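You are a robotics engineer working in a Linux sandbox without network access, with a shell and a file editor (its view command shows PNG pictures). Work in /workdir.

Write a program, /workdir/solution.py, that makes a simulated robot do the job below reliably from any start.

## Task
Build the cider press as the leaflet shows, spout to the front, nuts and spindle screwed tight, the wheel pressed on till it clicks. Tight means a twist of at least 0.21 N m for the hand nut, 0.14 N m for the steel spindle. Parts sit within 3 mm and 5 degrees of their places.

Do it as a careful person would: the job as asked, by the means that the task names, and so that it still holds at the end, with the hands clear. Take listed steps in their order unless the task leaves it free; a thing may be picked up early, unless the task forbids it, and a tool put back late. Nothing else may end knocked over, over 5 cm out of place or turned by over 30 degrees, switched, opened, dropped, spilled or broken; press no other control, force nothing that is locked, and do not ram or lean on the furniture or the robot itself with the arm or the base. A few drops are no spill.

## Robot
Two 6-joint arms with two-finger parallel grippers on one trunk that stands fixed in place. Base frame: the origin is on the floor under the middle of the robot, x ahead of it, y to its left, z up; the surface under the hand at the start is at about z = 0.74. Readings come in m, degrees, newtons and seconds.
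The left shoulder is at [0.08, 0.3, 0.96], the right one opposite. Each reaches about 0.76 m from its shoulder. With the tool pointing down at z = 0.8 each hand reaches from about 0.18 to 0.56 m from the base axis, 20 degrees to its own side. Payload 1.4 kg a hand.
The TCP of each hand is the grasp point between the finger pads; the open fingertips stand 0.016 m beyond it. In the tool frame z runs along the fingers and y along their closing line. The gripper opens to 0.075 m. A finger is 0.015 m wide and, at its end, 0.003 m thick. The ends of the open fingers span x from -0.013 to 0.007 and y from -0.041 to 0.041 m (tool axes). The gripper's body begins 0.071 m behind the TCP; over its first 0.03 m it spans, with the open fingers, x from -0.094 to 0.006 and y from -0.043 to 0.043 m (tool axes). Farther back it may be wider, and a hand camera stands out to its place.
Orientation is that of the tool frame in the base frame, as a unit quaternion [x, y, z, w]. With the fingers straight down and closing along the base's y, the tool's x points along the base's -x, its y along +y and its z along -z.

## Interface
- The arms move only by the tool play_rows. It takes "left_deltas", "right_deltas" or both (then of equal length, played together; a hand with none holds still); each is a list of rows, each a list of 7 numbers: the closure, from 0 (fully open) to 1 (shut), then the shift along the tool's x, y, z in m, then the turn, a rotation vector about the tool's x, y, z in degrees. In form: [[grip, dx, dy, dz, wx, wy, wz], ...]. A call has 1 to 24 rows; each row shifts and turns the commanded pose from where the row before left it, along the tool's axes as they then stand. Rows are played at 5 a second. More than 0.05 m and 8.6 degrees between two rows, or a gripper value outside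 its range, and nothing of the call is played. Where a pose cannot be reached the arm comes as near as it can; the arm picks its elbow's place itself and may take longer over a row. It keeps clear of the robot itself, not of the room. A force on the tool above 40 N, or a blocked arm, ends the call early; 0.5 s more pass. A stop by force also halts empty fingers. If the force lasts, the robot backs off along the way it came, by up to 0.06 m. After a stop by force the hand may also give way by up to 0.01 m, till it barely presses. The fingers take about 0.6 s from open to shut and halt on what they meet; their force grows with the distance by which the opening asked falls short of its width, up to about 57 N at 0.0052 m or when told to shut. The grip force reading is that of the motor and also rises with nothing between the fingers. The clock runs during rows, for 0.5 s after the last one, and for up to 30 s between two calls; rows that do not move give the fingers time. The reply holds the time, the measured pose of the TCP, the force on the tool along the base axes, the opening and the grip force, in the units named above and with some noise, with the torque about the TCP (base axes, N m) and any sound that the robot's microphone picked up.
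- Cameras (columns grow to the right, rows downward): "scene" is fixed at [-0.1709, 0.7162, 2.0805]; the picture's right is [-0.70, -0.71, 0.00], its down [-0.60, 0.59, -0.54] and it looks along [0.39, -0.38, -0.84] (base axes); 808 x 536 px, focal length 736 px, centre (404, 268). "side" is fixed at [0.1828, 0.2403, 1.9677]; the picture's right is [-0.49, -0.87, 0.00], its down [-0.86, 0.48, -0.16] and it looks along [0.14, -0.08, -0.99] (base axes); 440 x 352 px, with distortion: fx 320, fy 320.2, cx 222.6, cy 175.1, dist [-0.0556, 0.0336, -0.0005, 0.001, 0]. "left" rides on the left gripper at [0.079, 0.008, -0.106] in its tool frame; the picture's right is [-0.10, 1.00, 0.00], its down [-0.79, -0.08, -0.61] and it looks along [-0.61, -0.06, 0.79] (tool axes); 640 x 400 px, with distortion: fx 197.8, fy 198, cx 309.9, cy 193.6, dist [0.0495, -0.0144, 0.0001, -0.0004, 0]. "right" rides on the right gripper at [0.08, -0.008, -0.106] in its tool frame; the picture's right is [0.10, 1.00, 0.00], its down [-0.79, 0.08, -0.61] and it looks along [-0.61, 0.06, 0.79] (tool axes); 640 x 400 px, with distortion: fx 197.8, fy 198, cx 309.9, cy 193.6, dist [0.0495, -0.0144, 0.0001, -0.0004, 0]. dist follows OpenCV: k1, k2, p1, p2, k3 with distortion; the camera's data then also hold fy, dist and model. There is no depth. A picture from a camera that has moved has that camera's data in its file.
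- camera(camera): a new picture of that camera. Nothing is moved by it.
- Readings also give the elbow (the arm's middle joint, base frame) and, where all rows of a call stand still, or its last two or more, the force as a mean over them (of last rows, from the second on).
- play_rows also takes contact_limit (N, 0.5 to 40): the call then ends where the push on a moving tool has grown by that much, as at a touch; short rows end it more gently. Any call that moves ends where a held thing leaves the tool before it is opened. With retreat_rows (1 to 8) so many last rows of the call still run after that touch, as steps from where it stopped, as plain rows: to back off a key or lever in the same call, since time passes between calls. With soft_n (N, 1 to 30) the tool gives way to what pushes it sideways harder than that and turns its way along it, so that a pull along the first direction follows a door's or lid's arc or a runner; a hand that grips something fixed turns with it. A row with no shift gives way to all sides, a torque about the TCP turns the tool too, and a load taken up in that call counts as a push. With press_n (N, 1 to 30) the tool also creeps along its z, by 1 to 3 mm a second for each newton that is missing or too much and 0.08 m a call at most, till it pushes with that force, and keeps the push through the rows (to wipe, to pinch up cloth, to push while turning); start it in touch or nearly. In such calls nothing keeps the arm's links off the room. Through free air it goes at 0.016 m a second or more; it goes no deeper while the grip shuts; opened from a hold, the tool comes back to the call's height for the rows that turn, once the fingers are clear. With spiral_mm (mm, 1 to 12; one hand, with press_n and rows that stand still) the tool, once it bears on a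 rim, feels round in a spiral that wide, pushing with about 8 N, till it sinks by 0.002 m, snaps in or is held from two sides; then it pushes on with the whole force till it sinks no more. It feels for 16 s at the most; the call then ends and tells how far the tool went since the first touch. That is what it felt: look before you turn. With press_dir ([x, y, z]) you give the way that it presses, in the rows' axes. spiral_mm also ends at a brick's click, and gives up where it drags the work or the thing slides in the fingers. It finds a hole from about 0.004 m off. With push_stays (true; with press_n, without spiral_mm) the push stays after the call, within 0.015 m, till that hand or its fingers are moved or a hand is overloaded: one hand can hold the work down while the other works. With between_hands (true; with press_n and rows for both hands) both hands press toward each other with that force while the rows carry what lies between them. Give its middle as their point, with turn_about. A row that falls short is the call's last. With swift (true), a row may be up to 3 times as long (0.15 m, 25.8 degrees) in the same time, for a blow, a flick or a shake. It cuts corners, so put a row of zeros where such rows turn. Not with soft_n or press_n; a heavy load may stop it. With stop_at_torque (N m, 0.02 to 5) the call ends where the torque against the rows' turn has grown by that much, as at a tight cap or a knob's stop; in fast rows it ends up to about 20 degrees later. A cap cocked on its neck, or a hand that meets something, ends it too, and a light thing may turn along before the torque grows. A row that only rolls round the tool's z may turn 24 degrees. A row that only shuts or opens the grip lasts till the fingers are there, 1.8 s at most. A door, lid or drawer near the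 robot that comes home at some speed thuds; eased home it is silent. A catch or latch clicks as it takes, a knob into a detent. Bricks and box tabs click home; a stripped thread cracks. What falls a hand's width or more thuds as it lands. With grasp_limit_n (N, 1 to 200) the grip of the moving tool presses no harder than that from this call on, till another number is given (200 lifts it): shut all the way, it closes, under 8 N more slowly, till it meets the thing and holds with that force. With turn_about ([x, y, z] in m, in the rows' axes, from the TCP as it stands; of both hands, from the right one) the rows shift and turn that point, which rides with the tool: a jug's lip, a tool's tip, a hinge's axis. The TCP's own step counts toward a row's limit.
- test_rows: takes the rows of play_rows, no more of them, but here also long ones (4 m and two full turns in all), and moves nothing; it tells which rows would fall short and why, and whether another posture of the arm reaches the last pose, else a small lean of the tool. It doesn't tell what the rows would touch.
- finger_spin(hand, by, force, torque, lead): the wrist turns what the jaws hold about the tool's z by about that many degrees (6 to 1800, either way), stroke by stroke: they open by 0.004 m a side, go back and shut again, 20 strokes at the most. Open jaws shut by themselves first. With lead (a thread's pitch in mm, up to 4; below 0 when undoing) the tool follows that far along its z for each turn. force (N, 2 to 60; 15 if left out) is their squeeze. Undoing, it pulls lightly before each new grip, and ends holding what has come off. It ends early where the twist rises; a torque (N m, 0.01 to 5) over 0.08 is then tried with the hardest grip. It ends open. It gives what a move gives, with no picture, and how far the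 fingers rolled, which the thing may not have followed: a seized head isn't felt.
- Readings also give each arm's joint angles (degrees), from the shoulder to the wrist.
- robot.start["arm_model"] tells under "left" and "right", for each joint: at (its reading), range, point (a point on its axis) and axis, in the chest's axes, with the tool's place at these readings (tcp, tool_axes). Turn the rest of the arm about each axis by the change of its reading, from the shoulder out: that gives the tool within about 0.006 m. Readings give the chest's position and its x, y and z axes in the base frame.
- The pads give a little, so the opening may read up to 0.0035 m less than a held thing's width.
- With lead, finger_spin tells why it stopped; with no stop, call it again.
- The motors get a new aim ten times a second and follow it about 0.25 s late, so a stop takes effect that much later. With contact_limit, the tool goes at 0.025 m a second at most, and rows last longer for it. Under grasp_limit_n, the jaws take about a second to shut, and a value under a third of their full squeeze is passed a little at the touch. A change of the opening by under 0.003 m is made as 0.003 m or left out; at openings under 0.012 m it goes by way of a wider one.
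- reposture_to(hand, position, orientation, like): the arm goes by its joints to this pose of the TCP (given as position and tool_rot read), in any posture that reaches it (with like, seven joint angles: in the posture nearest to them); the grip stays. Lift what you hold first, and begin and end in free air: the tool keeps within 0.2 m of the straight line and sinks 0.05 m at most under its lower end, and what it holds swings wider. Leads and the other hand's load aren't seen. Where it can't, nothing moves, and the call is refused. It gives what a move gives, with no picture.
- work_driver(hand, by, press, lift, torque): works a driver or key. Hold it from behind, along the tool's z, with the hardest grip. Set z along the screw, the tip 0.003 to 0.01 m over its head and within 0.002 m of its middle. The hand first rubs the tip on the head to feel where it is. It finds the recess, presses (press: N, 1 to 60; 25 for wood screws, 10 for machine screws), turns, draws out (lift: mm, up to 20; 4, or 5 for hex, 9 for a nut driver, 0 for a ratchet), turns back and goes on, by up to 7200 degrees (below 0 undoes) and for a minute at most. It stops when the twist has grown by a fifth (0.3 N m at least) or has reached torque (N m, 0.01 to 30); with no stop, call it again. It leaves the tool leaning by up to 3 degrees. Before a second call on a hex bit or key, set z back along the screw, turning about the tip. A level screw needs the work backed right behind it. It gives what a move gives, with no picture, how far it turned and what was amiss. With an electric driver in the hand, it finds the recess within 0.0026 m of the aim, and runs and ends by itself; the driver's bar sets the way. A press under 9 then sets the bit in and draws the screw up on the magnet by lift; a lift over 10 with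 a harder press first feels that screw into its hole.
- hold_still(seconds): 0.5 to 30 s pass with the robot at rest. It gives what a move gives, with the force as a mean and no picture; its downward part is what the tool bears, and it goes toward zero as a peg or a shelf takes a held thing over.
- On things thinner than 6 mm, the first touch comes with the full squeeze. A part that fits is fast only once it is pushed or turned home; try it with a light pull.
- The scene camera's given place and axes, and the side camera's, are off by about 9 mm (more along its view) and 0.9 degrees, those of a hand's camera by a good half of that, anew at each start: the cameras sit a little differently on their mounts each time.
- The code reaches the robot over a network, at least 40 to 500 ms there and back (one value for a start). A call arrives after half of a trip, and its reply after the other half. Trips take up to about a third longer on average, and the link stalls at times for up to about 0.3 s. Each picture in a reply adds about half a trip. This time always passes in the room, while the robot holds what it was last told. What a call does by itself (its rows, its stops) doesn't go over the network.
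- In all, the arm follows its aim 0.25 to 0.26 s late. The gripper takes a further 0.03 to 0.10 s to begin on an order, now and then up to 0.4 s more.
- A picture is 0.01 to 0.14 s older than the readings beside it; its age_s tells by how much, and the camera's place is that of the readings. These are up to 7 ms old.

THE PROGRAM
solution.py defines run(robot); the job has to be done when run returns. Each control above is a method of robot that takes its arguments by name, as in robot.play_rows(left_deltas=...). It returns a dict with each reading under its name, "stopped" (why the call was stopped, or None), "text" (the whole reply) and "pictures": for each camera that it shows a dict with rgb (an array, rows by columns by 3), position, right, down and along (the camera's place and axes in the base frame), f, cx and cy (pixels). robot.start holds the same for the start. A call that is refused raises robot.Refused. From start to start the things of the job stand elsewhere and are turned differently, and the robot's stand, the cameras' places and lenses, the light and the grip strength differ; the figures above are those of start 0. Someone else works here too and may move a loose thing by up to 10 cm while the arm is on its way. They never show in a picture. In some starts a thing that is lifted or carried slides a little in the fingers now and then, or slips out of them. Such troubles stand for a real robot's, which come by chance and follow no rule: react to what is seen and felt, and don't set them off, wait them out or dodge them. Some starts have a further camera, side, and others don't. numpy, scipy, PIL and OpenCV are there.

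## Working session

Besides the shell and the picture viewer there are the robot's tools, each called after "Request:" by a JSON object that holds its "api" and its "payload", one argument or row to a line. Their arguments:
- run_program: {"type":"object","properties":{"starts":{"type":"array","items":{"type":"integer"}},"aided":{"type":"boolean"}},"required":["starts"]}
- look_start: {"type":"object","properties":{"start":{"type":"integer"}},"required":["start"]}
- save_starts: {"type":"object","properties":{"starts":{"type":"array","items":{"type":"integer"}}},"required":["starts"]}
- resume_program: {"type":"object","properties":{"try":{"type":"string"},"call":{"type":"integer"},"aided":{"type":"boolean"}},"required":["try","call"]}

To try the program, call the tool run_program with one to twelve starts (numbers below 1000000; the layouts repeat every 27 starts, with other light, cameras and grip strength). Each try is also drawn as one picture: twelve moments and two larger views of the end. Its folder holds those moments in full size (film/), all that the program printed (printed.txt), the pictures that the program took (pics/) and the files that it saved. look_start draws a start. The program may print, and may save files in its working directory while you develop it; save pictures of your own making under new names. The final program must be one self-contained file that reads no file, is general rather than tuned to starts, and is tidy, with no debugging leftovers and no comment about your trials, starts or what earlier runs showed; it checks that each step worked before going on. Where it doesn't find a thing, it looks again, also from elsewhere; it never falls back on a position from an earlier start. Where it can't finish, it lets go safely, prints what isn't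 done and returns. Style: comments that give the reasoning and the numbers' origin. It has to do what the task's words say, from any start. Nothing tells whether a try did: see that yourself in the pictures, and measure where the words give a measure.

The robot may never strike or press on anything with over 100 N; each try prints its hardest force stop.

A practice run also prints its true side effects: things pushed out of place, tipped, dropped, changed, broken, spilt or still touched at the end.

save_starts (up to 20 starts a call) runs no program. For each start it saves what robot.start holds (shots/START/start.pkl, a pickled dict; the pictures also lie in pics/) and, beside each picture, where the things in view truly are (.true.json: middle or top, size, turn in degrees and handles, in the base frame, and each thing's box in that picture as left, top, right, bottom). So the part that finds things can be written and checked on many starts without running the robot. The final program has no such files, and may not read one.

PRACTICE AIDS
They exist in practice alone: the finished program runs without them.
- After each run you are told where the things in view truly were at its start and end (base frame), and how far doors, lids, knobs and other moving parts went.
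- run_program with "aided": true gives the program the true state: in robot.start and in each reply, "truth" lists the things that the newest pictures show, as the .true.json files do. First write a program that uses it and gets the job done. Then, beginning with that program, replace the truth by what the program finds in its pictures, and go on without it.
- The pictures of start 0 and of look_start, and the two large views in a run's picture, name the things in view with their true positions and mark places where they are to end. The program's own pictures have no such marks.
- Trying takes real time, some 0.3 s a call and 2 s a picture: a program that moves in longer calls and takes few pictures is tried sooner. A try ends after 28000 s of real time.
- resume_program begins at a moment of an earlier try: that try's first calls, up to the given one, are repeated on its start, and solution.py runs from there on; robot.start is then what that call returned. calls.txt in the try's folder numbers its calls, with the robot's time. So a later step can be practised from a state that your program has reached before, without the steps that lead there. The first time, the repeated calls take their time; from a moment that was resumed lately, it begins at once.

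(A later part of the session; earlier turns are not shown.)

```bash
cd /workdir/dev; cat src/87_fetching.py full.py devrun.py ed.py build.py
```

```text
# --------------------------------------------------------------------------------------
# Getting a part into a hand with a hold that suits its seat: at once, after setting it down
# elsewhere, from the other hand, or after drawing it within reach.
# --------------------------------------------------------------------------------------

# What a second grip counts for, on top of the costs of its postures.
DETOUR = 3.0


class Fetcher(Handler):
    seats = ()

    def next_seat(self):
        return next((seat for seat in self.seats if not seat.done), None)

    def has_room(self, thing, pose, gap):
        """Whether a thing can lie at this pose: on the table, and this far from all else."""
        points = apply(pose, thing.kind.shape.cloud)
        return ((points[:, :2] @ self.table[:, :2].T + self.table[:, 2]).max() < 0.01
                and gaps_to(points, self.world.scene([thing]), gap).min() > gap)

    def stopovers(self, thing, takes, gives):
        """Seats in which a thing can wait: free slots of the ring for a stave, then places on the table with room."""
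        if thing.kind is STAVE:
            yield from (seat for seat in self.seats if seat.kind is STAVE and not any(map(seat.has, self.world.all_of(STAVE)))
                        and seat is not self.next_seat())
        spots = self.rng.uniform((0.25, -0.6, TABLE_Z), (0.6, 0.75, TABLE_Z), (1500, 3))
        # Both arms that are to work there should find it at a handy distance, about 0.36 m.
        far = sum(np.min([np.abs(size((spots - shoulder(site.arm.hand)[:3, 3])[:, :2]) - 0.36) for site in sites], 0) ** 2
                  for sites in (takes, gives))
        poses = moved(turn_z(self.rng.uniform(0, 360, len(spots))) @ thing.kind.rests[0], spots)
        order = np.argsort(far + self.rng.uniform(0, 0.01, len(spots)))
        for pose in itertools.islice((pose for pose in poses[order] if self.has_room(thing, pose, 0.02)), 30):
            yield Seat(thing.kind, self.base, scaled(inverse(self.base.pose) @ pose, 1 / MM), entry=12)

    def by_stopover(self, thing, takes, gives):
        """The best way to set a thing down for another hold: its cost, and what does it."""
        kind, scene, ways = thing.kind, self.world.scene([thing]), [(np.inf, None, None, None)]
        for stop in self.stopovers(thing, takes, gives):
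            leaves = [Site(take.arm, kind, stop.pose(), kind.rise, scene, np.isfinite(take.cost)) for take in takes]
            if any(np.isfinite(leave.cost.min()) for leave in leaves):
                onward = min((Site(give.arm, kind, stop.pose(), kind.rise, scene, np.isfinite(give.cost)).cost + give.cost).min()
                             for give in gives)
                ways += [((take.cost + leave.cost).min() + onward, take, leave, stop) for take, leave in zip(takes, leaves)]
        cost, take, leave, stop = min(ways, key=lambda way: way[0])

        def do():
            self.take(thing, take, (take.cost + leave.cost).argmin())
            self.set_down(thing, stop)

        return cost + DETOUR, do

    def set_down(self, thing, seat):
        arm = thing.holder
        self.carry_to(thing, seat)
        if seat in self.seats:
            self.insert(thing, seat)
            self.let_go(thing, seat)
            thing.seated = False
            return
        self.look_at_held(thing)
        arm.follow(arm.line(seat.pose(-0.002) @ inverse(thing.pose)), 0.12, free=False)
        off = (thing.place() - seat.pose())[:3, 3]
        if off[2] > 0.006:
            raise Trouble(f"the {thing.kind.name} did not come down to the table")
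        self.world.put(thing, moved(seat.pose(), off * [1, 1, 0]), SET_DOWN if lean_of(seat.pose()) < 5 else ROLLING)
        self.back_off(arm)
        self.look(arm)

    def offers(self, thing, take, give):
        """Promising ways to hold a thing out to the other hand: a rough cost, the hold, and the posture."""
        (grips, holds), giver, count = holds_of(thing.kind), take.arm, 60
        seconds = self.rng.permutation(np.argsort(give.cost)[:min(np.isfinite(give.cost).sum(), 150)])[:60]
        wanted = (thing.kind.alike[self.rng.integers(thing.kind.turns, size=(2, len(seconds)))] @ holds[seconds]).reshape(-1, 4, 4)
        body, scene = (-0.02, 0, -0.08, 1), self.world.scene([thing])
        for grip, _ in itertools.product(thing.kind.grips, range(5)):
            first = np.where(grips == grip, take.cost + self.rng.uniform(0, 3, len(holds)), np.inf).argmin()
            if grips[first] is grip and np.isfinite(take.cost[first]):
                tools = leaning(self.rng.uniform((0.3, -0.1, 0.98), (0.44, 0.1, 1.12), (count, 3)),
                                -SIDE[giver.hand] * self.rng.uniform(10, 100, count), self.rng.uniform(30, 110, count),
                                self.rng.uniform(-110, 110, count))
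                joints, carried = giver.joints_to(tools), (thing.kind.shape, inverse(holds[first]))
                # The hands' bodies need room, and the part's weight should not swing it between the pads.
                crowded = 12 * np.exp(-(size(wanted @ body - holds[first] @ body) / 0.1) ** 2)
                others = strain(joints_for(give.arm.hand, (tools @ carried[1])[:, None] @ wanted))
                lever = np.cross(apply(carried[1], thing.kind.shape.middle), tools[:, 2, :3])[:, 1]
                own = take.cost[first] + strain(joints) + 150 * thing.kind.mass * np.abs(lever)
                rough = own + (others + crowded + np.tile(give.cost[seconds], 2)).min(1)
                k = rough.argmin()
                if np.isfinite(rough[k]) and clearance(giver, joints[[k]], grip.width, scene, 0.02, carried)[0] > 1:
                    yield rough[k], own[k], take, first, joints[k], give

    def by_hand(self, thing, takes, gives):
        """The best way to pass a thing from one hand to the other: its cost, and what does it."""
        kind, (grips, holds), best = thing.kind, holds_of(thing.kind), (np.inf,)
        offers = [offer for take in takes for give in gives if take.arm is not give.arm
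                  for offer in self.offers(thing, take, give)]
        for _, own, take, first, joints, give in sorted(offers, key=lambda offer: offer[0])[:40]:
            pose = take.arm.tool(joints) @ inverse(holds[first])
            if own + give.cost.min() < best[0]:
                cost = own + self.meeting(thing, pose, take.arm, joints, grips[first], give)[0]
                best = min(best, (cost, take, first, pose, give), key=lambda way: way[0])

        def do():
            _, take, first, pose, give = best
            giver = take.arm
            self.take(thing, take, first)
            turn = kind.alike[size(to_step(thing.pose @ kind.alike @ holds[first])[:, 3:]).argmin()]
            self.park(give.arm)
            self.go(giver, giver.joints_to(pose @ inverse(thing.pose @ turn)))
            self.look_at_held(thing)
            cost, retake, second = self.meeting(thing, thing.place(), giver, giver.joints, giver.grip, give)
            if not np.isfinite(cost):
                raise Trouble(f"the other hand cannot get at the {kind.name}")
            self.take(thing, retake, second)

        return best[0] + DETOUR, do

    def meeting(self, thing, pose, giver, joints, grip, give):
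        """Cost, site and hold for taking a thing out of a hand, which has to open and draw back afterwards."""
        scene = self.world.scene([thing]) + giver.outline(joints, grip.width) + giver.outline(joints, grip.opening)[:1] \
            + giver.outline(giver.joints_to(giver.tool(joints) @ shift(z=-STANDOFF)), grip.opening)
        retake = Site(give.arm, thing.kind, pose, 0, scene, np.isfinite(give.cost))
        costs = retake.cost + give.cost
        return costs.min(), retake, costs.argmin()

    def draw_near(self, thing):
        """Draw a ring that is out of reach toward a shoulder, with the shut fingers laid over its near wall."""
        arm = min(self.arms, key=lambda arm: size(thing.middle() - shoulder(arm.hand)[:3, 3]))
        scene, heading, count = self.world.scene([thing]), heading_to(arm.hand, thing.middle()), 600
        pulls = [-length * turn_z(heading + aside)[:3, 0] for length in (0.11, 0.08, 0.05) for aside in (0, -15, 15, -30, 30)]
        pull = next((pull for pull in pulls if all(self.has_room(thing, moved(thing.pose, part * pull), 0.008)
                                                  for part in (0.5, 0.75, 1))), None)
        if pull is None or thing.kind not in (RING, HOOP):
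            raise NoWay(f"the {thing.kind.name} is out of reach")
        top = TABLE_Z + 2 * thing.kind.shape.half[2]
        # The fingertips go 12 mm past the wall's inner edge, so that they sink a little behind it.
        tip = np.r_[(thing.middle() + 0.04 * unit(pull))[:2], top - 0.002]
        tilts = self.rng.uniform(40, 68, count)
        tools = leaning(tip, heading + self.rng.uniform(-15, 15, count), tilts, self.rng.uniform(-110, 110, count)) \
            @ shift(z=-FINGER[0, 0] * MM)
        costs = 0.1 * tilts
        for by in (-0.004 * UP, 0.025 * UP, pull - 0.004 * UP):
            joints = arm.joints_to(moved(tools, by))
            costs = costs + strain(joints) + np.where(clearance(arm, joints, 0, scene) > 0.8, 0, np.inf)
        if not np.isfinite(costs.min()):
            raise NoWay(f"the {thing.kind.name} is out of reach")
        hook = inverse(thing.pose) @ tools[costs.argmin()]
        self.report("hook tilt %.0f cost %.1f" % (tilts[costs.argmin()], costs.min()), None, None, arm)
        self.park(self.world.other(arm))
        self.go(arm, arm.joints_to(moved(thing.pose @ hook, 0.025 * UP)), 0)
        self.look(arm)
        arm.follow(arm.line(thing.pose @ hook), 0.15, free=False)
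        start, tool = thing.pose, arm.tool()
        arm.push(np.linspace(1, 3, 4))
        arm.follow(arm.line(moved(tool, pull), tool), 0.2, free=False, press=3)
        drawn = (arm.tool() - tool)[:3, 3] * [1, 1, 0]
        arm.follow(arm.line(moved(arm.tool(), 0.04 * UP)), 0.3, free=False)
        self.world.put(thing, moved(start, drawn), (0.012, 0.012, 0.0001, 0.05, 0.05, 12))
        self.look(arm)

    def put_aside(self, thing):
        """Set a held thing down wherever it can be."""
        take, kind, scene = InHand(thing), thing.kind, self.world.scene([thing])
        for stop in self.stopovers(thing, [take], [take]):
            if np.isfinite(Site(take.arm, kind, stop.pose(), kind.rise, scene, np.isfinite(take.cost)).cost.min()):
                return self.set_down(thing, stop)
        raise NoWay(f"there is no place to set the {kind.name} down")

    def site_of(self, thing, seat, arm, chosen=None):
        """Where an arm takes a thing.  One that is in its seat already is only just lifted."""
        if thing.holder is arm:
            return InHand(thing)
        rise = 0.002 if seat.has(thing) else thing.kind.rise
        return Site(arm, thing.kind, thing.pose, rise, self.world.scene([thing]), chosen)

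    def missed_later(self, things, seat):
        """For each of some like things, what it costs to fill the other seats of their kind without it."""
        later = [other for other in self.seats if other.kind is seat.kind and other is not seat and not other.done]
        if len(things) == 1 or not later:
            return dict.fromkeys(things, 0)
        takes, table = np.array([[self.site_of(thing, seat, arm).cost for arm in self.arms] for thing in things]), []
        for k, other in enumerate(later):
            scene = self.world.scene() + [(seat.kind.shape, before.pose()) for before in [seat] + later[:k]]
            # The later a seat comes, the fewer things will still stand in each other's way.
            table.append(self.costs_to(other, takes, scene) * 0.85 ** (k + 1))
        tables = [np.delete(table, k, 1) for k in range(len(things))]
        return {thing: rest[linear_sum_assignment(rest)].sum() for thing, rest in zip(things, tables)}

    def costs_to(self, seat, takes, scene):
        """The cost of bringing each of some things to a seat, given that of taking it for each arm and hold."""
        gives = np.array([seat.site(arm, scene).cost for arm in self.arms])
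        return np.minimum((takes + gives).min((1, 2)), min(gives.min(), 100) + 3 * DETOUR)

    def fetch(self, things, seat):
        """Take one of these like things with a hold that suits the seat.  Returns it."""
        kind, later = things[0].kind, self.missed_later(things, seat)
        for _ in range(5):
            arms = [things[0].holder] if things[0].holder else self.arms
            gives = [seat.site(arm, self.world.scene(things[:len(things) == 1])) for arm in self.arms]
            gives, ways = [give for give in gives if np.isfinite(give.cost.min())], [(np.inf, np.inf, None, None)]
            if not gives:
                raise NoWay(f"the place of the {kind.name} is out of reach")
            for thing, give in itertools.product(things, [give for give in gives if give.arm in arms]):
                take = self.site_of(thing, seat, give.arm, np.isfinite(give.cost))
                # After a mishap another hold may do better; one that has just failed is the last choice.
                costs = take.cost + give.cost + self.rng.uniform(0, min(seat.failures, 3), len(take.cost))
                costs += 3 * AWKWARD * (thing.holder is not None and seat.failures % 2 == 0)
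                ways.append((costs.min() + later[thing], costs.min(), thing,
                             functools.partial(self.take, thing, take, costs.argmin())))
            _, cost, thing, do = min(ways, key=lambda way: way[0])
            self.report("direct %s %.1f" % (kind.name, cost), None, None, self.arms[0])
            if cost > AWKWARD and not (seat.has(things[0]) and np.isfinite(cost)):
                sites = {thing: [self.site_of(thing, seat, arm) for arm in arms] for thing in things}
                handy = min(things, key=lambda thing: min(site.cost.min() for site in sites[thing]) + later[thing])
                takes = [site for site in sites[handy] if np.isfinite(site.cost.min())]
                detours = (self.by_hand, self.by_stopover) if kind in (STAVE, BEAM) else (self.by_stopover, self.by_hand)
                for detour in detours if takes else ():
                    other = detour(handy, takes, gives)
                    self.report("%s %.1f" % (detour.__name__, other[0]), None, None, self.arms[0])
                    if other[0] < cost:
                        (cost, do), thing = other, handy
                    if np.isfinite(cost):
                        break
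                if np.isinf(cost):
                    thing, do = handy, functools.partial(self.put_aside if handy.holder else self.draw_near, handy)
            seat.thing, things = thing, [thing]
            do()
            if thing.holder is not None:
                return thing
        raise NoWay(f"no hold was found for the {kind.name}")
"""Dev harness round the whole job: snapshots after every seat, truth beside the estimates."""
from devrun import *
NAMES={'pan':'juice pan','ring':'slotted ring','stave':'oak stave','hoop':'top hoop','ram':'wooden ram','beam':'cross beam','nut':'hand nut','spindle':'steel spindle'}
def near_truth(b,thing):
    rb=b.arms[0].robot;T=[t for t in (rb.last or {}).get('truth',[]) if t['name']==NAMES.get(thing.kind.name)]
    if not T: return None
    t=min(T,key=lambda t:size(np.array(t['centre'])-thing.middle()));return np.round(np.array(t['centre'])*1e3).astype(int).tolist(),t.get('yaw')
_fit=Builder.fit
def fit(b,seat):
    rb=b.arms[0].robot;k=b.seats.index(seat);print('-- fit',k,seat.kind.name,'call',rb.n,'t',rb.t,flush=True)
    _fit(b,seat)
    print('++ done',k,seat.kind.name,'fails',seat.failures,'at',mm(to_step(inverse(b.base.pose)@seat.thing.pose)),'truth',near_truth(b,seat.thing));snap(b,'s%02d'%k)
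Builder.fit=fit
_recover=Builder.recover
def recover(b):
    snap(b,'t%04d'%b.arms[0].robot.n);_recover(b)
Builder.recover=recover
_take=Handler.take
def take(b,thing,site,hold):
    grips,holds=holds_of(thing.kind);print('    take',thing.kind.name,site.arm.hand,'grip',hold//240,'tilt %.0f'%lean_of(thing.place()@holds[hold]@turn_x(180)),'at',thing.middle().round(3),near_truth(b,thing));_take(b,thing,site,hold)
Handler.take=take
def go_on(b,rb,f=None):
    t=time.time()
    try:
        if f: f(b)
        if not b.seats:
            b.survey();b.seats=b.plan()
            print('survey',' '.join('%s%s'%(x.kind.name,'?'*bool(x.lost))+str((x.middle()[:2]*1e3).round().astype(int)) for x in b.world.things if x.kind is not STAVE));snap(b,'survey')
        b.build();print('BUILT')
    except Exception: traceback.print_exc(file=sys.stdout)
    try: b.leave()
    except Exception: traceback.print_exc(file=sys.stdout)
    print('RESULT done',sum(s.done for s in getattr(b,'seats',[])),'failures',[(k,s.kind.name,s.failures) for k,s in enumerate(getattr(b,'seats',[])) if s.failures],'time %.0f wait %.0f robot %.0f calls %d'%(time.time()-t,rb.wait,rb.t,rb.n))
def logged(do):
    """all prints go to log.txt; only troubles and the result are printed"""
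    import resource
    with open('log.txt','w',buffering=1) as f,contextlib.redirect_stdout(f): do()
    L=open('log.txt').read().splitlines();out=[]
    for l in L:
        if l.startswith(('While','!!','RESULT','BUILT','Given')) or 'Error' in l:
            l=l.replace('While fitting the ','').replace('stopped None','').replace('play_rows ','')[:110]
            if not out or out[-1]!=l: out.append(l)
    print(' | '.join(out[:5]+['...']+out[-3:] if len(out)>9 else out),'rss',resource.getrusage(0).ru_maxrss//1024)
def whole(robot):
    rb=Proxy(robot);logged(lambda:go_on(Builder(rb),rb))
def resume(robot,run,name,f=None):
    rb=Proxy(robot);b=restore(rb,run,name);b.world.rng=b.rng;logged(lambda:go_on(b,rb,f))
"""Development harness: counts calls, saves states for offline replay and for resume_program."""
import sys,time,pickle,copyreg,os,glob,traceback
sys.path.insert(0,'/workdir');sys.path.insert(0,'/workdir/dev')
import numpy as np,cv2
np.set_printoptions(precision=2,suppress=True,linewidth=200)
import sol
from sol import *
Thing.on=None
KINDS={k.name:k for k in vars(sol).values() if isinstance(k,Kind)}
def kind_named(n): return KINDS[n]
copyreg.pickle(Kind,lambda k:(kind_named,(k.name,)))
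_si=Shape.__init__
Shape.__init__=lambda s,solids:_si(s,[(c if c.ndim==3 else c.reshape(2,-1,3),a,b) for c,a,b in solids])
copyreg.pickle(Shape,lambda s:(Shape,(s.solids,)))
class Proxy:
    def __init__(s,robot): s.robot=robot;s.n=0;s.start=robot.start;s.Refused=robot.Refused;s.truth={};s.t=0;s.wait=0;s.last=None
    def __getattr__(s,name):
        if name.startswith('__'): raise AttributeError(name)
        def call(**kw):
            t=time.time();s.n+=1;r=getattr(s.robot,name)(**kw);s.wait+=time.time()-t;s.t=r.get('t',s.t)
            if name=='camera': s.last=r
            if r.get('heard') or r.get('stopped'): print('!! call',s.n,name,'heard',r.get('heard'),'stopped',r.get('stopped'))
            return r
        return call
    def __reduce__(s): return (int,(s.n,))
def save(obj,name):
    with open(name,'wb') as f: pickle.dump(obj,f)
def strip(arm_list):
    for a in arm_list: a.reply={k:v for k,v in a.reply.items() if k!='pictures'}
VERBOSE=[1]
_absorb=World.absorb
def absorb(self,shot,*a,**k):
    rb=shot.arm.robot
    if isinstance(rb,Proxy):
        if not hasattr(shot,'n'): shot.n=rb.n;shot.truth=(rb.last or {}).get('truth')
        strip(self.arms);os.makedirs('st',exist_ok=True);rgb=shot.picture.rgb;shot.picture.rgb=None
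        if not os.path.exists('st/%04d.pkl'%shot.n): save((self,shot),'st/%04d.pkl'%shot.n)
        shot.picture.rgb=rgb
    t=time.process_time();cam=shot.arm.camera(shot.joints);r=_absorb(self,shot,*a,**k)
    if VERBOSE[0]:
        d=to_step(inverse(cam)@shot.picture.pose)
        print('  #%s %s cam %.1fmm %.2f° (%.1fs)'%(getattr(shot,'n','?'),shot.arm.hand[0],size(d[:3])*1e3,size(d[3:]),time.process_time()-t),' '.join('%s%s%d/%d'%(x.kind.name[:3],'*' if x.holder else '',x.match*100,x.points) for x in self.things if x.points>7 and (VERBOSE[0]>1 or x.holder or not x.confirmed() or x.kind is BASE)))
    return r
World.absorb=absorb
_shot=Shot.__init__
def shot_init(self,arm,other):
    _shot(self,arm,other)
    if isinstance(arm.robot,Proxy): self.n=arm.robot.n;self.truth=(arm.robot.last or {}).get('truth')
Shot.__init__=shot_init
def rundir(run): return sorted(glob.glob(f'/workdir/runs/{run}')or glob.glob(f'/workdir/runs/{run}*'))[-1] if not run.startswith('/') else run
def picfile(run,n):
    run=rundir(run)
    fs=sorted((f for f in glob.glob(f'{run}/pics/*.png') if not os.path.basename(f).startswith('000')),key=lambda f:int(os.path.basename(f).split('_')[0]))
    cs=[int(l.split()[0]) for l in open(f'{run}/calls.txt') if l.split()[-1]=='camera']
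    st=[int(os.path.basename(f)[:4]) for f in sorted(glob.glob(f'{run}/st/*.pkl'))]
    if n not in cs or st[-1]!=cs[-1]: cs=st
    return fs[cs.index(n)-len(cs)]
def load(run,n):
    """(world, shot) as they were before picture n was absorbed"""
    run=rundir(run)
    w,s=pickle.load(open(f'{run}/st/%04d.pkl'%n,'rb'))
    w.rng=getattr(w,'rng',np.random.default_rng(0));upgrade(w)
    s.picture.rgb=cv2.imread(picfile(run,n))[...,::-1].copy();s.picture.gains=np.ones(3,np.float32)
    return w,s
def draw(w,shot,scale=2,crop=None,extra=(),gamma=.8):
    pic=shot.picture;scene=w.scene()+list(extra);n=len(scene);scene+=shot.aim()
    rgb=pic.rgb*pic.gains;im=np.clip((rgb[...,::-1]/np.percentile(rgb,90))**gamma*220,0,255).astype(np.uint8);im=cv2.resize(im,None,fx=scale,fy=scale,interpolation=cv2.INTER_CUBIC)
    for k in range(n+1):
        e=Edges(pic,scene,k)
        for (u,v),su in zip((e.pixels+.5)*scale-.5,e.sure):
            cv2.circle(im,(int(round(u*8)),int(round(v*8))),5,(0,255,0) if su else (255,255,0),-1,cv2.LINE_AA,3)
    if crop is not None: im=im[int(crop[1]*scale):int(crop[3]*scale),int(crop[0]*scale):int(crop[2]*scale)]
    return im
def show(run,ns,scale=1.5,crop=(60,0,580,260),cols=2,fit=True,out='/workdir/tmp/a.png'):
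    from montage import montage
    ims=[]
    for n in ns:
        w,s=load(run,n)
        if fit: w.absorb(s)
        ims.append(draw(w,s,scale,crop))
    cv2.imwrite(out,montage(ims,cols,labels=ns))
import json
def offline_shot(f,arm,other=None):
    d=json.load(open(f[:-4]+'.json'));d['rgb']=cv2.imread(f)[...,::-1]
    s=Shot.__new__(Shot);s.arm=arm;s.picture=Picture(d);s.joints=joints_for(arm.hand,s.picture.pose@inverse(arm.mount));s.width=75;s.other=[] if other is None else other.outline()
    return s
# ---- snapshots for resume_program, and traces
GRIPS={id(g):(k.name,i) for k in KINDS.values() for i,g in enumerate(k.grips)}
def grip_named(k,i): return KINDS[k].grips[min(i,len(KINDS[k].grips)-1)]
copyreg.pickle(Grip,lambda g:(grip_named,GRIPS[id(g)]))
def snap(b,name):
    rb=b.arms[0].robot;strip(b.arms);os.makedirs('snap',exist_ok=True);save(b,'snap/%s.pkl'%name);print('== snap',name,'call',rb.n,'t',rb.t)
def restore(rb,run,name):
    b=pickle.load(open(rundir(run)+'/snap/%s.pkl'%name,'rb'));rb.n=b.arms[0].robot
    for a in b.arms: a.robot=rb
    upgrade(b.world)
    return b
def upgrade(w):
    for a in w.arms:
        if a.drag.shape[1]==4: a.drag,a.drag_cov=USUAL_DRAG.copy(),DRAG_SPREAD[:,:,None]**2*np.eye(6)
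    if len(w.arms[0].errors)==30:
        for a in w.arms:
            a.errors=np.r_[a.errors,np.zeros(6)];w.slots[a]=np.r_[w.slots[a],w.play_slots[a]]
            m=joints_for(a.hand,a.read);a.joints=m-PLAY*np.tanh((a.command-m)/.12)
def mm(step): return '[%s | %s]'%(' '.join('%.1f'%v for v in step[:3]*1e3),' '.join('%.1f'%v for v in step[3:]))
def force(arm):
    r=arm.reply;return np.array(r.get(arm.hand+'_mean force',r[arm.hand+'_force']))
def rel(thing,seat): return to_step(inverse(shift(*seat.pose()[:3,3]))@thing.place()@inverse(moved(seat.pose(),-seat.pose()[:3,3])))
def tell(tag,thing,seat,arm=None):
    arm=arm or thing.holder;print('   ',tag,arm.robot.n,mm(rel(thing,seat)) if seat else '','F',force(arm).round(1),'w%.1f'%(arm.width*1e3),'m%d/%d'%(thing.match*100,thing.points) if thing else '',arm.reply.get('heard',''),arm.reply.get('stopped') or '',flush=True)
def truth(b,name):
    rb=b.arms[0].robot;return [(np.round(np.array(t['centre'])*1e3).astype(int).tolist(),t.get('yaw')) for t in (rb.last or {}).get('truth',[]) if name in t['name']] or [None]
FOLLOW=[]
_follow=Arm.follow
def follow(self,stops,*a,**k):
    if not isinstance(self.robot,Proxy): return _follow(self,stops,*a,**k)
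    j0=self.joints.copy();m0=joints_for(self.hand,self.read);g=np.array(stops[-1]);lead={w:self.aim(g,w)-g+w*k.get('urge',0) for w in (1,-1)};last=g-(np.array(stops[-2]) if len(stops)>1 else j0)
    try: return _follow(self,stops,*a,**k)
    finally:
        FOLLOW.append(dict(n=self.robot.n,hand=self.hand,j0=j0,m0=m0,goal=np.array(stops[-1]),j1=self.joints.copy(),m1=joints_for(self.hand,self.read),lead=lead,a=a,k=k,stops=len(stops),last=last,held=self.held and self.held.kind.name,F=force(self)))
        if len(FOLLOW)%10==0: save(FOLLOW,'follow.pkl')
Arm.follow=follow
Bench.report=lambda b,tag,th,seat,arm=None:tell(tag,th,seat,arm)
def sub(f,a,b,n=1):
    s=open('/workdir/dev/src/'+f).read();assert s.count(a)>=1,(f,a);assert n==0 or s.count(a)==1,('many',f,a);open('/workdir/dev/src/'+f,'w').write(s.replace(a,b))
def between(f,a,z,b):
    """replace from a up to (not including) z"""
    s=open('/workdir/dev/src/'+f).read();i=s.index(a);j=len(s) if z is None else s.index(z,i+1);open('/workdir/dev/src/'+f,'w').write(s[:i]+b+s[j:])
import glob,sys
def text(): return ''.join(open(f).read().rstrip('\n')+'\n\n' for f in sorted(glob.glob('/workdir/dev/src/*.py'))).rstrip('\n')+'\n'
open('/workdir/dev/sol.py','w').write(text())
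```

```bash
cd /workdir/runs; for s in 176 187; do echo "=== $s"; awk '/^-- fit 13 nut/{c++} c>=1' 037_start$s/log.txt | grep -v "^  #\|turn \|== snap" | cut -c1-130 | head -48; done
```

```text
=== 176
-- fit 13 nut call 1061 t 1678.7
    direct nut 2.6 1061  F [-0.1 -1.1 -0.5] w31.7   
    take nut right grip 0 tilt 48 at [0.51 0.2  0.75] ([502, 208, 749], -117.0)
    hover 1085 [0.4 0.9 16.1 | 0.2 -0.7 0.1] F [1.8 0.8 0.4] w28.8 m95/47  
    down 1086 [0.1 0.9 12.7 | 0.2 -0.4 0.2] F [-2.1 -1.2 -1. ] w28.8 m95/47  
    down 1087 [9.4 2.6 7.6 | 1.0 -2.3 -0.3] F [ 0.2  0.5 -0.5] w28.8 m95/47  
    look 1088 [9.7 3.0 8.6 | 1.0 -2.5 -0.3] F [ 0.2  0.5 -0.5] w28.8 m95/41  
    look 1092 [10.7 2.4 6.5 | 1.2 -2.7 -0.2] F [ 0.5 -0.1  0.1] w28.8 m95/46  
    hover 1105 [0.2 -1.0 13.4 | 0.3 -0.5 -0.0] F [-0.4 -0.4 -1.1] w28.8 m95/49  
    down 1106 [1.8 -2.1 11.8 | 0.3 -0.5 -0.2] F [-0.1  0.3  0. ] w28.8 m95/49  
    down 1107 [8.1 1.8 7.2 | 0.7 -2.2 -0.2] F [-0.4  0.8 -1.2] w28.8 m95/49  
    look 1108 [8.8 1.3 7.3 | 0.7 -2.2 -0.3] F [-0.4  0.8 -1.2] w28.8 m97/44  
    look 1112 [9.3 1.8 6.3 | 0.7 -2.3 -0.2] F [-1.3 -0.3 -0.9] w28.8 m95/47  
    hover 1120 [0.2 -0.3 13.7 | -0.0 -0.5 0.0] F [-0.8  0.1 -1.4] w28.8 m91/48  
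    down 1121 [1.3 -0.7 15.2 | 0.1 -0.8 -0.1] F [-2.2 -1.1 -0.7] w28.8 m91/48  
    down 1122 [7.4 4.2 7.7 | 0.9 -2.1 0.1] F [ 0.9 -0.1 -1.1] w28.8 m91/48  
    look 1123 [8.0 3.9 8.1 | 0.9 -2.1 0.1] F [ 0.9 -0.1 -1.1] w28.8 m93/43  
    look 1127 [8.2 4.0 6.4 | 0.8 -2.0 0.3] F [ 0.8  0.2 -0.4] w28.8 m93/47  
    hover 1133 [-0.3 0.5 13.0 | 0.2 -0.3 0.4] F [0.7 0.6 0.1] w28.8 m93/49  
    down 1134 [-0.4 1.1 11.8 | 0.2 -0.3 0.4] F [ 0.2 -0.2 -1.1] w28.8 m93/49  
    down 1135 [7.5 3.4 9.0 | 0.9 -2.1 -0.1] F [2.5 0.4 0.6] w28.8 m93/49  
    look 1136 [8.4 2.9 9.3 | 0.9 -2.1 -0.2] F [2.5 0.4 0.6] w28.8 m90/43  
    look 1140 [8.9 2.4 6.3 | 0.9 -2.3 -0.0] F [-0.3 -0.3  0.3] w28.8 m93/46  
    hover 1157 [0.4 -0.6 13.1 | 0.3 -0.4 0.1] F [1.  0.6 0.1] w28.8 m91/47  
    down 1158 [-0.4 -0.7 11.6 | 0.2 -0.2 0.0] F [ 0.7 -0.2 -0.4] w28.8 m91/47  
    down 1159 [8.4 1.4 6.0 | 0.9 -2.2 -0.1] F [-1.1  0.  -1.8] w28.8 m91/47  
    look 1160 [8.8 2.2 6.4 | 0.9 -2.3 -0.0] F [-1.1  0.  -1.8] w28.8 m91/45  
    look 1164 [9.4 1.4 6.3 | 1.2 -3.1 0.2] F [-0.5  0.4 -0.8] w28.8 m91/47  
    hover 1170 [0.8 0.5 16.9 | 0.3 -0.6 0.4] F [ 0.8 -0.2  0.3] w28.8 m93/48  
    down 1171 [2.0 1.5 14.6 | 0.2 -0.7 0.5] F [ 0.2  0.3 -0.1] w28.8 m93/48  
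    down 1172 [3.7 0.5 11.1 | 0.9 -1.5 -0.3] F [-1.  -1.1 -0.3] w28.8 m93/48  
    look 1173 [3.7 1.3 12.0 | 0.9 -1.3 -0.2] F [-1.  -1.1 -0.3] w28.8 m89/48  
    look 1177 [5.3 1.0 12.2 | 1.2 -2.0 -0.1] F [1.6 0.9 1.3] w28.8 m89/48  
While fitting the nut: the nut did not go into its seat.
-- fit 13 nut call 1183 t 1884.8
    direct nut 1.8 1183  F [-0.3  0.   0. ] w31.7   
    take nut right grip 0 tilt 50 at [ 0.65 -0.08  0.99] ([653, -71, 955], -143.0)
    hover 1195 [0.8 0.3 17.8 | 0.1 -0.8 0.4] F [-1.   0.   0.2] w28.8 m89/48  
    down 1196 [2.3 0.3 11.9 | -0.0 -0.6 0.4] F [0.8 0.5 0.4] w28.8 m89/48  
    down 1197 [3.9 -0.1 11.7 | 0.5 -1.4 -0.2] F [1.4 1.4 1.2] w28.8 m89/48  
    look 1198 [3.8 0.8 11.9 | 0.5 -1.4 -0.2] F [1.4 1.4 1.2] w28.8 m89/48  
    look 1202 [5.0 0.6 12.0 | 0.6 -1.8 -0.3] F [1.1 0.5 0.6] w28.8 m91/48  
    hover 1212 [0.0 0.9 17.4 | 0.4 -1.1 -0.1] F [1.1 0.5 0.7] w28.8 m87/49  
    down 1213 [1.7 0.9 11.5 | 0.3 -0.7 -0.1] F [-0.2  0.3 -1.1] w28.8 m87/49  
    down 1214 [6.3 2.8 11.6 | 0.9 -1.8 0.1] F [3.3 1.1 1.9] w28.8 m87/49  
    look 1215 [6.4 3.7 11.9 | 0.8 -1.9 0.1] F [3.3 1.1 1.9] w28.8 m91/49  
    look 1219 [6.0 2.2 11.9 | 0.8 -1.5 0.2] F [-2.3  0.1 -0.8] w28.8 m89/48  
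    hover 1230 [0.5 -0.1 13.5 | 0.4 -0.5 0.4] F [-0.7  0.6 -0.2] w28.8 m82/47  
=== 187
-- fit 13 nut call 1773 t 2805.4
    direct nut 1.1 1773  F [-0.2  0.5 -0.3] w31.8   
    take nut left grip 0 tilt 45 at [0.44 0.65 0.75] ([425, 658, 749], -82.0)
    hover 1796 [0.0 0.1 15.5 | -0.6 -0.4 0.1] F [-0.6 -0.7  0.3] w28.8 m100/48  
    down 1797 [-0.5 0.3 11.7 | -0.4 -0.0 0.0] F [ 0.3  0.  -0.9] w28.8 m100/48  
    down 1798 [9.4 0.5 11.5 | -0.1 -2.7 0.1] F [ 0.8 -0.7  1.2] w28.8 m100/48  
    look 1799 [9.7 1.0 12.3 | -0.1 -2.9 0.3] F [ 0.8 -0.7  1.2] w28.8 m97/46  
    look 1803 [9.3 6.3 6.6 | 0.4 -2.6 1.0] F [-1.1  0.4 -0.1] w28.8 m100/43  
    hover 1808 [0.3 0.2 17.2 | -0.3 -0.7 0.1] F [ 0.9  0.4 -0.3] w28.8 m100/45  
    down 1809 [0.3 1.0 12.8 | -0.2 -0.3 0.1] F [-0.4  0.5 -0.1] w28.8 m100/45  
    down 1810 [9.4 -2.2 9.4 | -0.6 -2.5 -0.5] F [-0.8  1.2 -1.7] w28.8 m100/45  
    look 1811 [9.4 -3.3 9.7 | -0.6 -2.7 -0.6] F [-0.8  1.2 -1.7] w28.8 m97/42  
    look 1815 [11.5 1.2 6.6 | -0.2 -2.8 0.7] F [-0.7  0.6 -0.3] w28.8 m100/43  
    hover 1831 [0.2 0.1 17.5 | -0.4 -0.7 -0.0] F [-0.3  0.1 -0.1] w28.8 m97/46  
    down 1832 [-0.1 -0.4 11.7 | -0.1 -0.3 0.1] F [-0.4  0.  -0.7] w28.8 m97/46  
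    down 1833 [8.1 -3.2 7.6 | -0.6 -2.4 -0.5] F [-0.1 -0.2 -1.7] w28.8 m97/46  
    look 1834 [9.6 -0.5 8.3 | -0.5 -2.5 -0.3] F [-0.1 -0.2 -1.7] w28.8 m100/41  
    look 1838 [12.3 2.8 6.8 | -0.2 -2.8 0.4] F [-1.9 -0.1 -0.3] w28.8 m100/42  
    hover 1854 [0.8 -0.2 15.6 | -0.1 -0.5 -0.1] F [-0.9  0.1 -0.4] w28.8 m95/47  
    down 1855 [2.1 1.0 12.2 | -0.1 -0.4 -0.1] F [-2.7  0.3 -1.7] w28.8 m95/47  
    down 1856 [8.3 -1.2 11.4 | -0.7 -2.7 0.6] F [0.2 0.2 1. ] w28.8 m95/47  
    look 1857 [8.8 -0.9 11.9 | -0.7 -2.8 0.8] F [0.2 0.2 1. ] w28.8 m91/47  
    look 1861 [10.9 2.5 6.8 | -0.3 -2.9 1.4] F [-2.   0.2 -0.5] w28.8 m100/43  
    hover 1869 [0.5 0.4 13.5 | -0.5 -0.4 0.1] F [-0.1 -0.6  0.5] w28.8 m91/46  
    down 1870 [0.6 0.0 11.8 | -0.5 -0.3 0.0] F [-0.6  0.2  0.1] w28.8 m91/46  
    down 1871 [9.2 0.2 7.0 | 0.0 -2.6 0.0] F [-0.1 -0.2 -0.9] w28.8 m91/46  
    look 1872 [9.8 1.3 7.5 | 0.2 -2.5 0.2] F [-0.1 -0.2 -0.9] w28.8 m97/39  
    look 1876 [13.2 3.1 7.1 | 0.1 -3.3 1.0] F [ 0.8 -0.7  0.5] w28.8 m97/42  
    hover 1889 [0.2 -0.5 14.0 | -0.2 -0.5 -0.2] F [ 0.3 -1.2  0. ] w28.8 m89/46  
    down 1890 [0.8 0.9 13.2 | -0.1 -0.4 0.0] F [-0.5 -0.4 -0.6] w28.8 m89/46  
    down 1891 [8.4 -2.9 6.2 | -1.1 -2.2 0.2] F [-0.7  0.5 -1.8] w28.8 m89/46  
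    look 1892 [8.7 -4.7 6.7 | -1.1 -2.3 0.0] F [-0.7  0.5 -1.8] w28.8 m95/45  
    look 1896 [12.3 -0.9 6.6 | -1.0 -3.1 0.8] F [ 1.1  0.2 -0.3] w28.8 m100/45  
While fitting the nut: the nut did not go into its seat.
-- fit 13 nut call 1902 t 3001.2
    direct nut 1.6 1902  F [ 0.1  0.5 -0.5] w28.8   
    take nut left grip 0 tilt 45 at [0.6  0.06 0.99] ([609, 76, 949], -126.0)
    hover 1916 [-0.6 0.2 17.5 | -0.3 -0.8 0.5] F [-0.1  0.5 -1.2] w28.8 m93/47  
    down 1917 [-0.6 0.1 11.3 | -0.0 -0.2 0.5] F [-1.7  0.4 -0.8] w28.8 m93/47  
    down 1918 [9.3 1.5 11.3 | -0.8 -2.5 -0.2] F [1.1 0.2 3.1] w28.8 m93/47  
    look 1919 [8.9 -0.3 12.2 | -1.0 -2.6 -0.4] F [1.1 0.2 3.1] w28.8 m93/47  
    look 1923 [10.3 5.9 6.4 | -0.0 -2.1 0.8] F [-1.3  0.8 -0.5] w28.8 m100/44  
    hover 1938 [-0.4 1.2 15.8 | -0.0 -1.2 0.0] F [ 1.2 -0.1  0.3] w28.8 m95/46  
    down 1939 [0.2 1.7 13.9 | 0.0 -1.0 0.0] F [-0.5 -0.6 -1.1] w28.8 m95/46  
    down 1940 [6.8 -2.5 11.5 | -1.0 -2.2 -0.2] F [-0.8 -0.4  0.5] w28.8 m95/46  
    look 1941 [6.6 -2.8 12.2 | -1.0 -2.3 -0.1] F [-0.8 -0.4  0.5] w28.8 m89/46  
    look 1945 [9.7 2.9 6.6 | -0.2 -2.4 1.1] F [-0.8 -0.1 -0.1] w28.8 m100/43  
    hover 1953 [-0.4 0.7 15.9 | -0.1 -0.6 0.2] F [-0.5  0.8 -0.7] w28.8 m95/47  
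```

```bash
cd /workdir/dev; cat src/40_vision.py | sed -n 1,270p
```

```text
# --------------------------------------------------------------------------------------
# Pictures, and finding the edges of shapes in them.
# --------------------------------------------------------------------------------------


class Picture:
    """A picture with its lens.  Camera axes: x to the right, y down, z along the view."""

    def __init__(self, data):
        self.rgb, self.gains = np.ascontiguousarray(data["rgb"], np.uint8), np.ones(3, np.float32)
        self.focal = np.array([data["f"], data.get("fy", data["f"])], float)
        # The given centre counts from a pixel's corner, this program from its middle.
        self.centre = np.array([data["cx"], data["cy"]], float) - 0.5
        self.dist = np.array(data.get("dist", np.zeros(5)), float)
        self.pose = pose_of(Rotation.from_matrix(np.array([data["right"], data["down"], data["along"]]).T),
                            data["position"])

    def _bend(self, flat):
        k1, k2, p1, p2, k3 = self.dist
        x, y = flat[..., 0], flat[..., 1]
        # The polynomial holds only within the picture, whose corners lie at r2 = 3.7.
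        r2 = np.minimum(x * x + y * y, 3.8)
        gain = 1 + r2 * (k1 + r2 * (k2 + r2 * k3))
        return np.stack([x * gain + 2 * p1 * x * y + p2 * (r2 + 2 * x * x),
                         y * gain + 2 * p2 * x * y + p1 * (r2 + 2 * y * y)], -1)

    def pixels(self, points):
        """Pixels of points given in the camera's axes."""
        flat = np.clip(points[..., :2] / np.maximum(points[..., 2:], 1e-4), -20, 20)
        return self._bend(flat) * self.focal + self.centre

    def rays(self, pixels):
        bent = (np.asarray(pixels, float) - self.centre) / self.focal
        flat = bent.copy()
        for _ in range(5):
            flat += bent - self._bend(flat)
        return unit(np.concatenate([flat, np.ones_like(flat[..., :1])], -1))

    def inside(self, pixels, border=3):
        rows, columns = self.rgb.shape[:2]
        return ((pixels > border) & (pixels < np.array([columns, rows]) - 1 - border)).all(-1)

    def sample(self, pixels, layer=None):
        """The balanced colours at these pixels, or the values of a layer of the picture's size."""
        grid = pixels.reshape(len(pixels), -1, 2).astype(np.float32)
        found = cv2.remap(self.rgb if layer is None else layer, grid, None, cv2.INTER_LINEAR, borderMode=cv2.BORDER_REPLICATE)
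        return found.reshape(*pixels.shape[:-1], 3) * self.gains if layer is None else found.reshape(pixels.shape[:-1])

    def likeness(self, stuff):
        """How much each pixel looks like a stuff, from 0 to 1; for steel its brightness instead."""
        red, green, blue = (layer * gain + 0.04 for layer, gain in zip(cv2.split(self.rgb), self.gains))
        bright = (red + green + blue) / 3
        if stuff == STEEL:
            return 2.5 * np.log(bright + 0.1)

        def ramp(value, low, high):
            return np.clip((value - low) / (high - low), 0, 1)

        redness, warmth = (red - green) / red, (green - blue) / green
        if stuff == BLACK:
            return (1 - ramp(bright, 0.42, 0.62)) * (1 - ramp(redness, 0.15, 0.3))
        painted = ramp(redness - 0.9 * warmth, 0.2, 0.42)
        return painted if stuff == RED else ramp(warmth, 0.14, 0.3) * ramp(redness, 0.08, 0.2) * (1 - painted)

    def grid(self, step):
        rows, columns = self.rgb.shape[:2]
        return np.stack(np.meshgrid(np.arange(step // 2, columns, step), np.arange(step // 2, rows, step)), -1)

    def uncovered(self, scene):
        """1 for the pixels that show nothing of this scene, or something else in front of its wood, else 0."""
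        grid = self.grid(4)
        _, stuff, _, which = first_hits(self.pose, self.rays(grid.reshape(-1, 2)), scene)

        def spread(mask):
            grown = cv2.dilate(mask.reshape(grid.shape[:2]).astype(np.float32), np.ones((3, 3)))
            return cv2.resize(grown, self.rgb.shape[1::-1])

        strange = (1 - spread(stuff != WOOD)) * (1 - self.likeness(WOOD))
        strange = cv2.dilate(cv2.erode(strange, np.ones((3, 3))), np.ones((13, 13)))
        return np.maximum(1 - spread(which >= 0), strange * (1 - spread(stuff == HIDDEN)))

    def balance(self, scene):
        """Scale the colours so that the grey table, the commonest thing at its height, is 1."""
        grid = self.grid(10).reshape(-1, 2)
        rays = self.rays(grid)
        depth, _, _, which = first_hits(self.pose, rays, scene)
        hit = apply(self.pose, rays * depth[:, None])
        colour = self.rgb[grid[:, 1], grid[:, 0]] * self.gains
        plain = (np.ptp(colour, axis=1) < 0.38 * colour.max(1)) & (colour.mean(1) > 0.55 * np.percentile(colour, 85))
        table = plain & (which < 0) & (np.abs(hit[:, 0] - 0.6) < 0.22) & (np.abs(hit[:, 1] - 0.05) < 0.6)
        self.gains = self.gains / np.median(colour[table if table.sum() > 25 else plain if plain.any() else ~plain], 0)


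def first_hits(camera, rays, scene):
    """What rays from the camera meet in a scene on the table: distance, stuff, normal, which shape."""
    rays = rays @ camera[:3, :3].T
    depth = np.minimum((TABLE_Z - camera[2, 3]) / np.minimum(rays[:, 2], -1e-3), 5.0)
    stuff, which, normal = np.full(len(rays), GREY), np.full(len(rays), -1), np.tile(UP, (len(rays), 1))
    for index, (shape, pose) in enumerate(scene):
        ray, distance, met, face = shape.cast(apply(inverse(pose), camera[:3, 3]), rays @ pose[:3, :3])
        nearer = distance < depth[ray]
        ray = ray[nearer]
        depth[ray], stuff[ray], which[ray] = distance[nearer], met[nearer], index
        normal[ray] = face[nearer] @ pose[:3, :3].T
    return depth, stuff, normal, which


def contrast_table():
    """For each pair of stuffs a mix of red, green and blue that rises from the first to the second.

    Red and wood are told by hue, which shadows leave alone, black by brightness.  Pairs with no
    entry differ only by shading or gleam, of unknown sign.
    """
    table = np.zeros((6, 6, 3))
    for lows, high, mix in (((GREY, STEEL, BLACK), RED, (1, -1, 0)), ((WOOD,), RED, (1.1, -2.2, 0.6)),
                            ((GREY, STEEL), WOOD, (1, 0, -1)), ((BLACK,), WOOD, (1, 0, 0)),
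                            ((BLACK,), GREY, (0.33, 0.33, 0.33)), ((BLACK,), STEEL, (0.33, 0.33, 0.33))):
        for low in lows:
            table[low, high], table[high, low] = mix, -np.array(mix)
    return table


CONTRAST = contrast_table()
QUARTER_TURN = np.array([[0, 1], [-1, 0]])


class Edges:
    """Points on the edges that one shape of a scene shows, and the steps of colour found across them."""

    def __init__(self, picture, scene, index):
        self.picture = picture
        shape, pose = scene[index]
        view = inverse(picture.pose) @ pose
        ends = shape.corners[shape.edges_from(inverse(view)[:3, 3])]
        length = size(np.diff(picture.pixels(apply(view, ends)), axis=1)[:, 0])
        # Short edges of round things take turns, so that the spacing holds along a whole curve.
        spacing = np.clip(length.sum() / 500, 2, 5)
        count = np.diff(np.r_[0, np.round(np.cumsum(np.minimum(length, 500) / spacing))]).astype(int)
        edge = np.repeat(np.arange(len(ends)), count)
        part = (np.arange(len(edge)) - np.repeat(np.cumsum(count) - count, count) + 0.5) / count[edge]
        along = ends[edge, 1] - ends[edge, 0]
        points = ends[edge, 0] + part[:, None] * along
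        seen = apply(view, points)
        pixels = picture.pixels(seen)
        across = unit(picture.pixels(apply(view, points + 1e-4 * unit(along))) - pixels) @ QUARTER_TURN
        keep = np.flatnonzero(picture.inside(pixels) & (seen[:, 2] > 0.02))
        # Rays just beside an edge tell whether it is hidden, and what lies on its two sides.
        rays = picture.rays(pixels[keep] + np.array([-0.8, 0.8])[:, None, None] * across[keep])
        depth, stuff, normal, which = (found.reshape((2, len(keep)) + found.shape[1:]) for found in
                                       first_hits(picture.pose, rays.reshape(-1, 3), scene))
        hits, distance = apply(picture.pose, rays * depth[..., None]), size(seen[keep])
        slack = 0.002 + 0.022 * distance
        outline = (stuff[0] != stuff[1]) | (which[0] != which[1]) | (np.abs(((hits[1] - hits[0]) * normal).sum(-1)).max(0) > 0.004)
        # A face that is seen at a glance is hit far from its edge, and its crease blurs into the outline beside it.
        own = (which == index) & ((np.abs(depth - distance) < slack)
                                  | (np.abs(((hits - apply(pose, points[keep])) * normal).sum(-1)) < 1e-5))
        blurred = own.all(0) & (np.abs((rays @ picture.pose[:3, :3].T * normal).sum(-1)) < 0.08).any(0)
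        shows = (own.any(0) & (own | (depth > distance - slack)).all(0) & (stuff != HIDDEN).all(0) & ~blurred
                 & (outline | ((normal[0] * normal[1]).sum(1) < 0.85)))
        keep = keep[shows]
        self.pixels, self.across, self.stuff = pixels[keep], across[keep], stuff[:, shows]
        self.outward = -np.diff((which[:, shows] == index).astype(int), axis=0)[0]
        self.mix = CONTRAST[self.stuff[0], self.stuff[1]]
        # Polished steel can mirror the wood beside it, so that pair is not counted on.
        self.sure = self.mix.any(1) & ~np.isin(self.stuff, (STEEL, WOOD)).all(0)
        self.mix[~self.mix.any(1)] = 0.33
        # A pose is judged by the outline, and by its sure part alone if there is enough of that.
        self.telling = outline[shows] & (self.sure | (self.sure.sum() < 0.4 * outline[shows].sum()))
        grade = np.stack([((picture.pixels(seen[keep] + 1e-5 * view[:3, k]) - self.pixels) * self.across).sum(1)
                          for k in range(3)], 1) / 1e-5
        # Pixels across each edge for a step of the shape in its own axes.
        self.slopes = np.c_[grade, np.radians(np.cross(points[keep], grade))]

    def search(self, reach):
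        """For each half pixel across each edge: how clear a step of colour peaks there, and exactly where."""
        steps = np.arange(-2 * reach - 4, 2 * reach + 5) / 2
        lines = (self.pixels[:, None, None] + steps[:, None, None] * self.across[:, None, None]
                 + np.array([-0.7, 0.7])[:, None] * (self.across @ QUARTER_TURN)[:, None, None])
        colour = self.picture.sample(lines).mean(2)
        level = np.einsum("nsc,nc->ns", colour, self.mix)
        by_hue = (self.mix.min(1) * self.mix.max(1) < 0)[:, None]
        # A step is told by ratios, which shading leaves alone, and placed by plain levels, whose blur is
        # even on both sides.
        ratio = np.where(by_hue, 0.6 * level / (colour.mean(2) + 0.15), np.sign(level) * np.log(np.abs(level) + 0.15))
        rise, sharp = (ratio[:, 4:] - ratio[:, :-4])[:, 1:-1], level[:, 2:] - level[:, :-2]
        score = np.where(self.sure[:, None], rise, np.abs(rise))
        peak = (score[:, 1:-1] >= score[:, :-2]) & (score[:, 1:-1] >= score[:, 2:])
        clear = peak * np.maximum(score[:, 1:-1], 0) ** 2 / (score[:, 1:-1] ** 2 + 0.09 ** 2)
        windows = np.lib.stride_tricks.sliding_window_view(sharp[:, 1:-1], 5, 1)
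        mass = np.maximum(windows * np.sign(rise[:, 1:-1, None]), 1e-6) ** 3
        # Blur and gamma make the darker or more coloured stuff look 0.3 pixels smaller than it is.
        bias = 0.3 * self.sure * np.sign(self.stuff[0] - self.stuff[1])
        return clear, steps[4:-4] + mass @ (np.arange(-2, 3) / 2) / mass.sum(2) + bias[:, None]


def rough_step(moves, clear, worth, rng):
    """The step that lays most edges on steps of colour at once; nearest steps alone mislead at thin walls.

    A step is given in units of what is allowed, and `moves` tells how each unit moves each edge point.
    """
    rows = np.arange(len(clear))

    def scores(tries, blur):
        field = cv2.GaussianBlur(clear, (25, 1), blur) * blur * 2.5
        field = np.pad(np.minimum(field, cv2.dilate(clear, np.ones((1, 9)))), ((0, 0), (1, 1)))
        columns = np.clip(np.rint(2 * tries @ moves.T + field.shape[1] // 2), 0, field.shape[1] - 1)
        return field[rows, columns.astype(int)] @ worth

    best = rng.normal(size=(40, 6))
    for blur in (4, 3, 2.5, 2, 1.6):
        tries = np.vstack([np.zeros(6), best, rng.multivariate_normal(best.mean(0), 1.6 * np.cov(best.T), 300)])
        best = tries[np.argsort(0.005 * worth.sum() * (tries ** 2).sum(1) - scores(tries, blur))[:25]]
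    # A direction that only a few points tell of (a spout's turn, a stave's swing) is lost in that search.
    best = best[:5].mean(0)
    for k in (5, 4, 3, 2, 1, 0, 1, 2, 3):
        tries = np.tile(best, (142, 1))
        tries[1:, k] = np.linspace(-3.5, 3.5, 141)
        best = tries[np.argmax(scores(tries, 1.6) - 0.25 * tries[:, k] ** 2)]
    return best


class Match:
    """A shape of a scene matched to a picture, by a step in its own axes with the covariance `allowed`.

    `firm` and `pull` are the normal equations of that step; `share` is the part of its `points`
    outline points that the picture bears out.
    """

    def __init__(self, picture, scene, index, allowed, rng):
        self.points, self.share, self.step = 0, 0.0, np.zeros(6)
        shape, pose = scene[index]
        for first in (True, False):
            start = self.step
            edges = Edges(picture, scene[:index] + [(shape, pose @ from_step(start))] + scene[index + 1:], index)
            if edges.telling.sum() < 8:
                self.points = 0
                return
            # Six independent directions of the step, from the least to the most visible.
            worth, root = np.where(edges.sure, 1, 0.4), np.linalg.cholesky(allowed)
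            root = root @ np.linalg.eigh((edges.slopes @ root).T * worth @ edges.slopes @ root)[1]
            moves = edges.slopes @ root
            clear, places = edges.search(int(np.clip(3 * first * size(moves).max(), 4, 30)))
            if first:
                self.step = root @ rough_step(moves, clear, worth, rng)
            rows = np.arange(len(clear))
            for blur in (1.3, 1.0, 0.8, 0.7):
                misses = places - (edges.slopes @ (self.step - start))[:, None]
                nearest = (clear * np.exp(-0.5 * (misses / blur) ** 2)).argmax(1)
                misses, strength = misses[rows, nearest], clear[rows, nearest]
                weights = 2 * worth * strength / (1 + (misses / blur) ** 2) ** 2
                # The whole outline may look 0.4 pixels too wide, which must not pass for nearness.
                swell = weights * edges.outward
                weighted = edges.slopes.T * weights - np.outer(swell @ edges.slopes, swell) / (swell @ edges.outward + 6)
                self.firm = weighted @ edges.slopes
                self.pull = weighted @ misses + self.firm @ self.step
                self.step = allowed @ np.linalg.solve(np.eye(6) + self.firm @ allowed, self.pull)
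            found = (strength > 0.22) & (np.abs(misses) < 1.1)
            self.points, self.share = edges.telling.sum(), found[edges.telling].mean()
            if np.abs(edges.slopes @ self.step).max() < 2:
                break
        # Nothing is learned of a direction whose own points are hardly borne out: a third would be by chance.
        self.support = (worth * found) @ moves ** 2 / (worth @ moves ** 2 + 1e-9)
        vague = root * np.clip(0.5 - self.support, 0, None) * 20
        eased = np.linalg.inv(np.eye(6) + self.firm @ vague @ vague.T)
        self.firm, self.pull = eased @ self.firm, eased @ self.pull

    def gain(self, cov, tie, error):
        """Kalman gain for `pull`, where `tie` turns the filter's numbers into the step and `error` is the picture's own."""
        eased = np.linalg.inv(np.eye(6) + self.firm @ error)
        return cov @ tie.T @ np.linalg.inv(np.eye(6) + eased @ self.firm @ tie @ cov @ tie.T) @ eased
```

```bash
cd /workdir/dev; cat sh.py; python sh.py 037_start187 1796 1799 1808 1811 -s 5 -c 240 120 400 240 2>&1 | tail -8
```

```text
from devrun import *
VERBOSE[0]=0
import argparse
p=argparse.ArgumentParser();p.add_argument('run');p.add_argument('ns',type=int,nargs='+');p.add_argument('-s',type=float,default=1.5);p.add_argument('-c',type=int,nargs=4,default=(60,0,580,260));p.add_argument('-n',type=int,default=2);p.add_argument('--raw',action='store_true');p.add_argument('--nofit',action='store_true')
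a=p.parse_args()
if a.raw:
    from montage import montage
    ims=[cv2.resize(cv2.imread(picfile(a.run,n))[a.c[1]:a.c[3],a.c[0]:a.c[2]],None,fx=a.s,fy=a.s,interpolation=cv2.INTER_CUBIC) for n in a.ns]
    cv2.imwrite('/workdir/tmp/a.png',montage(ims,a.n,labels=a.ns))
else: show(a.run,a.ns,a.s,a.c,a.n,not a.nofit)
```

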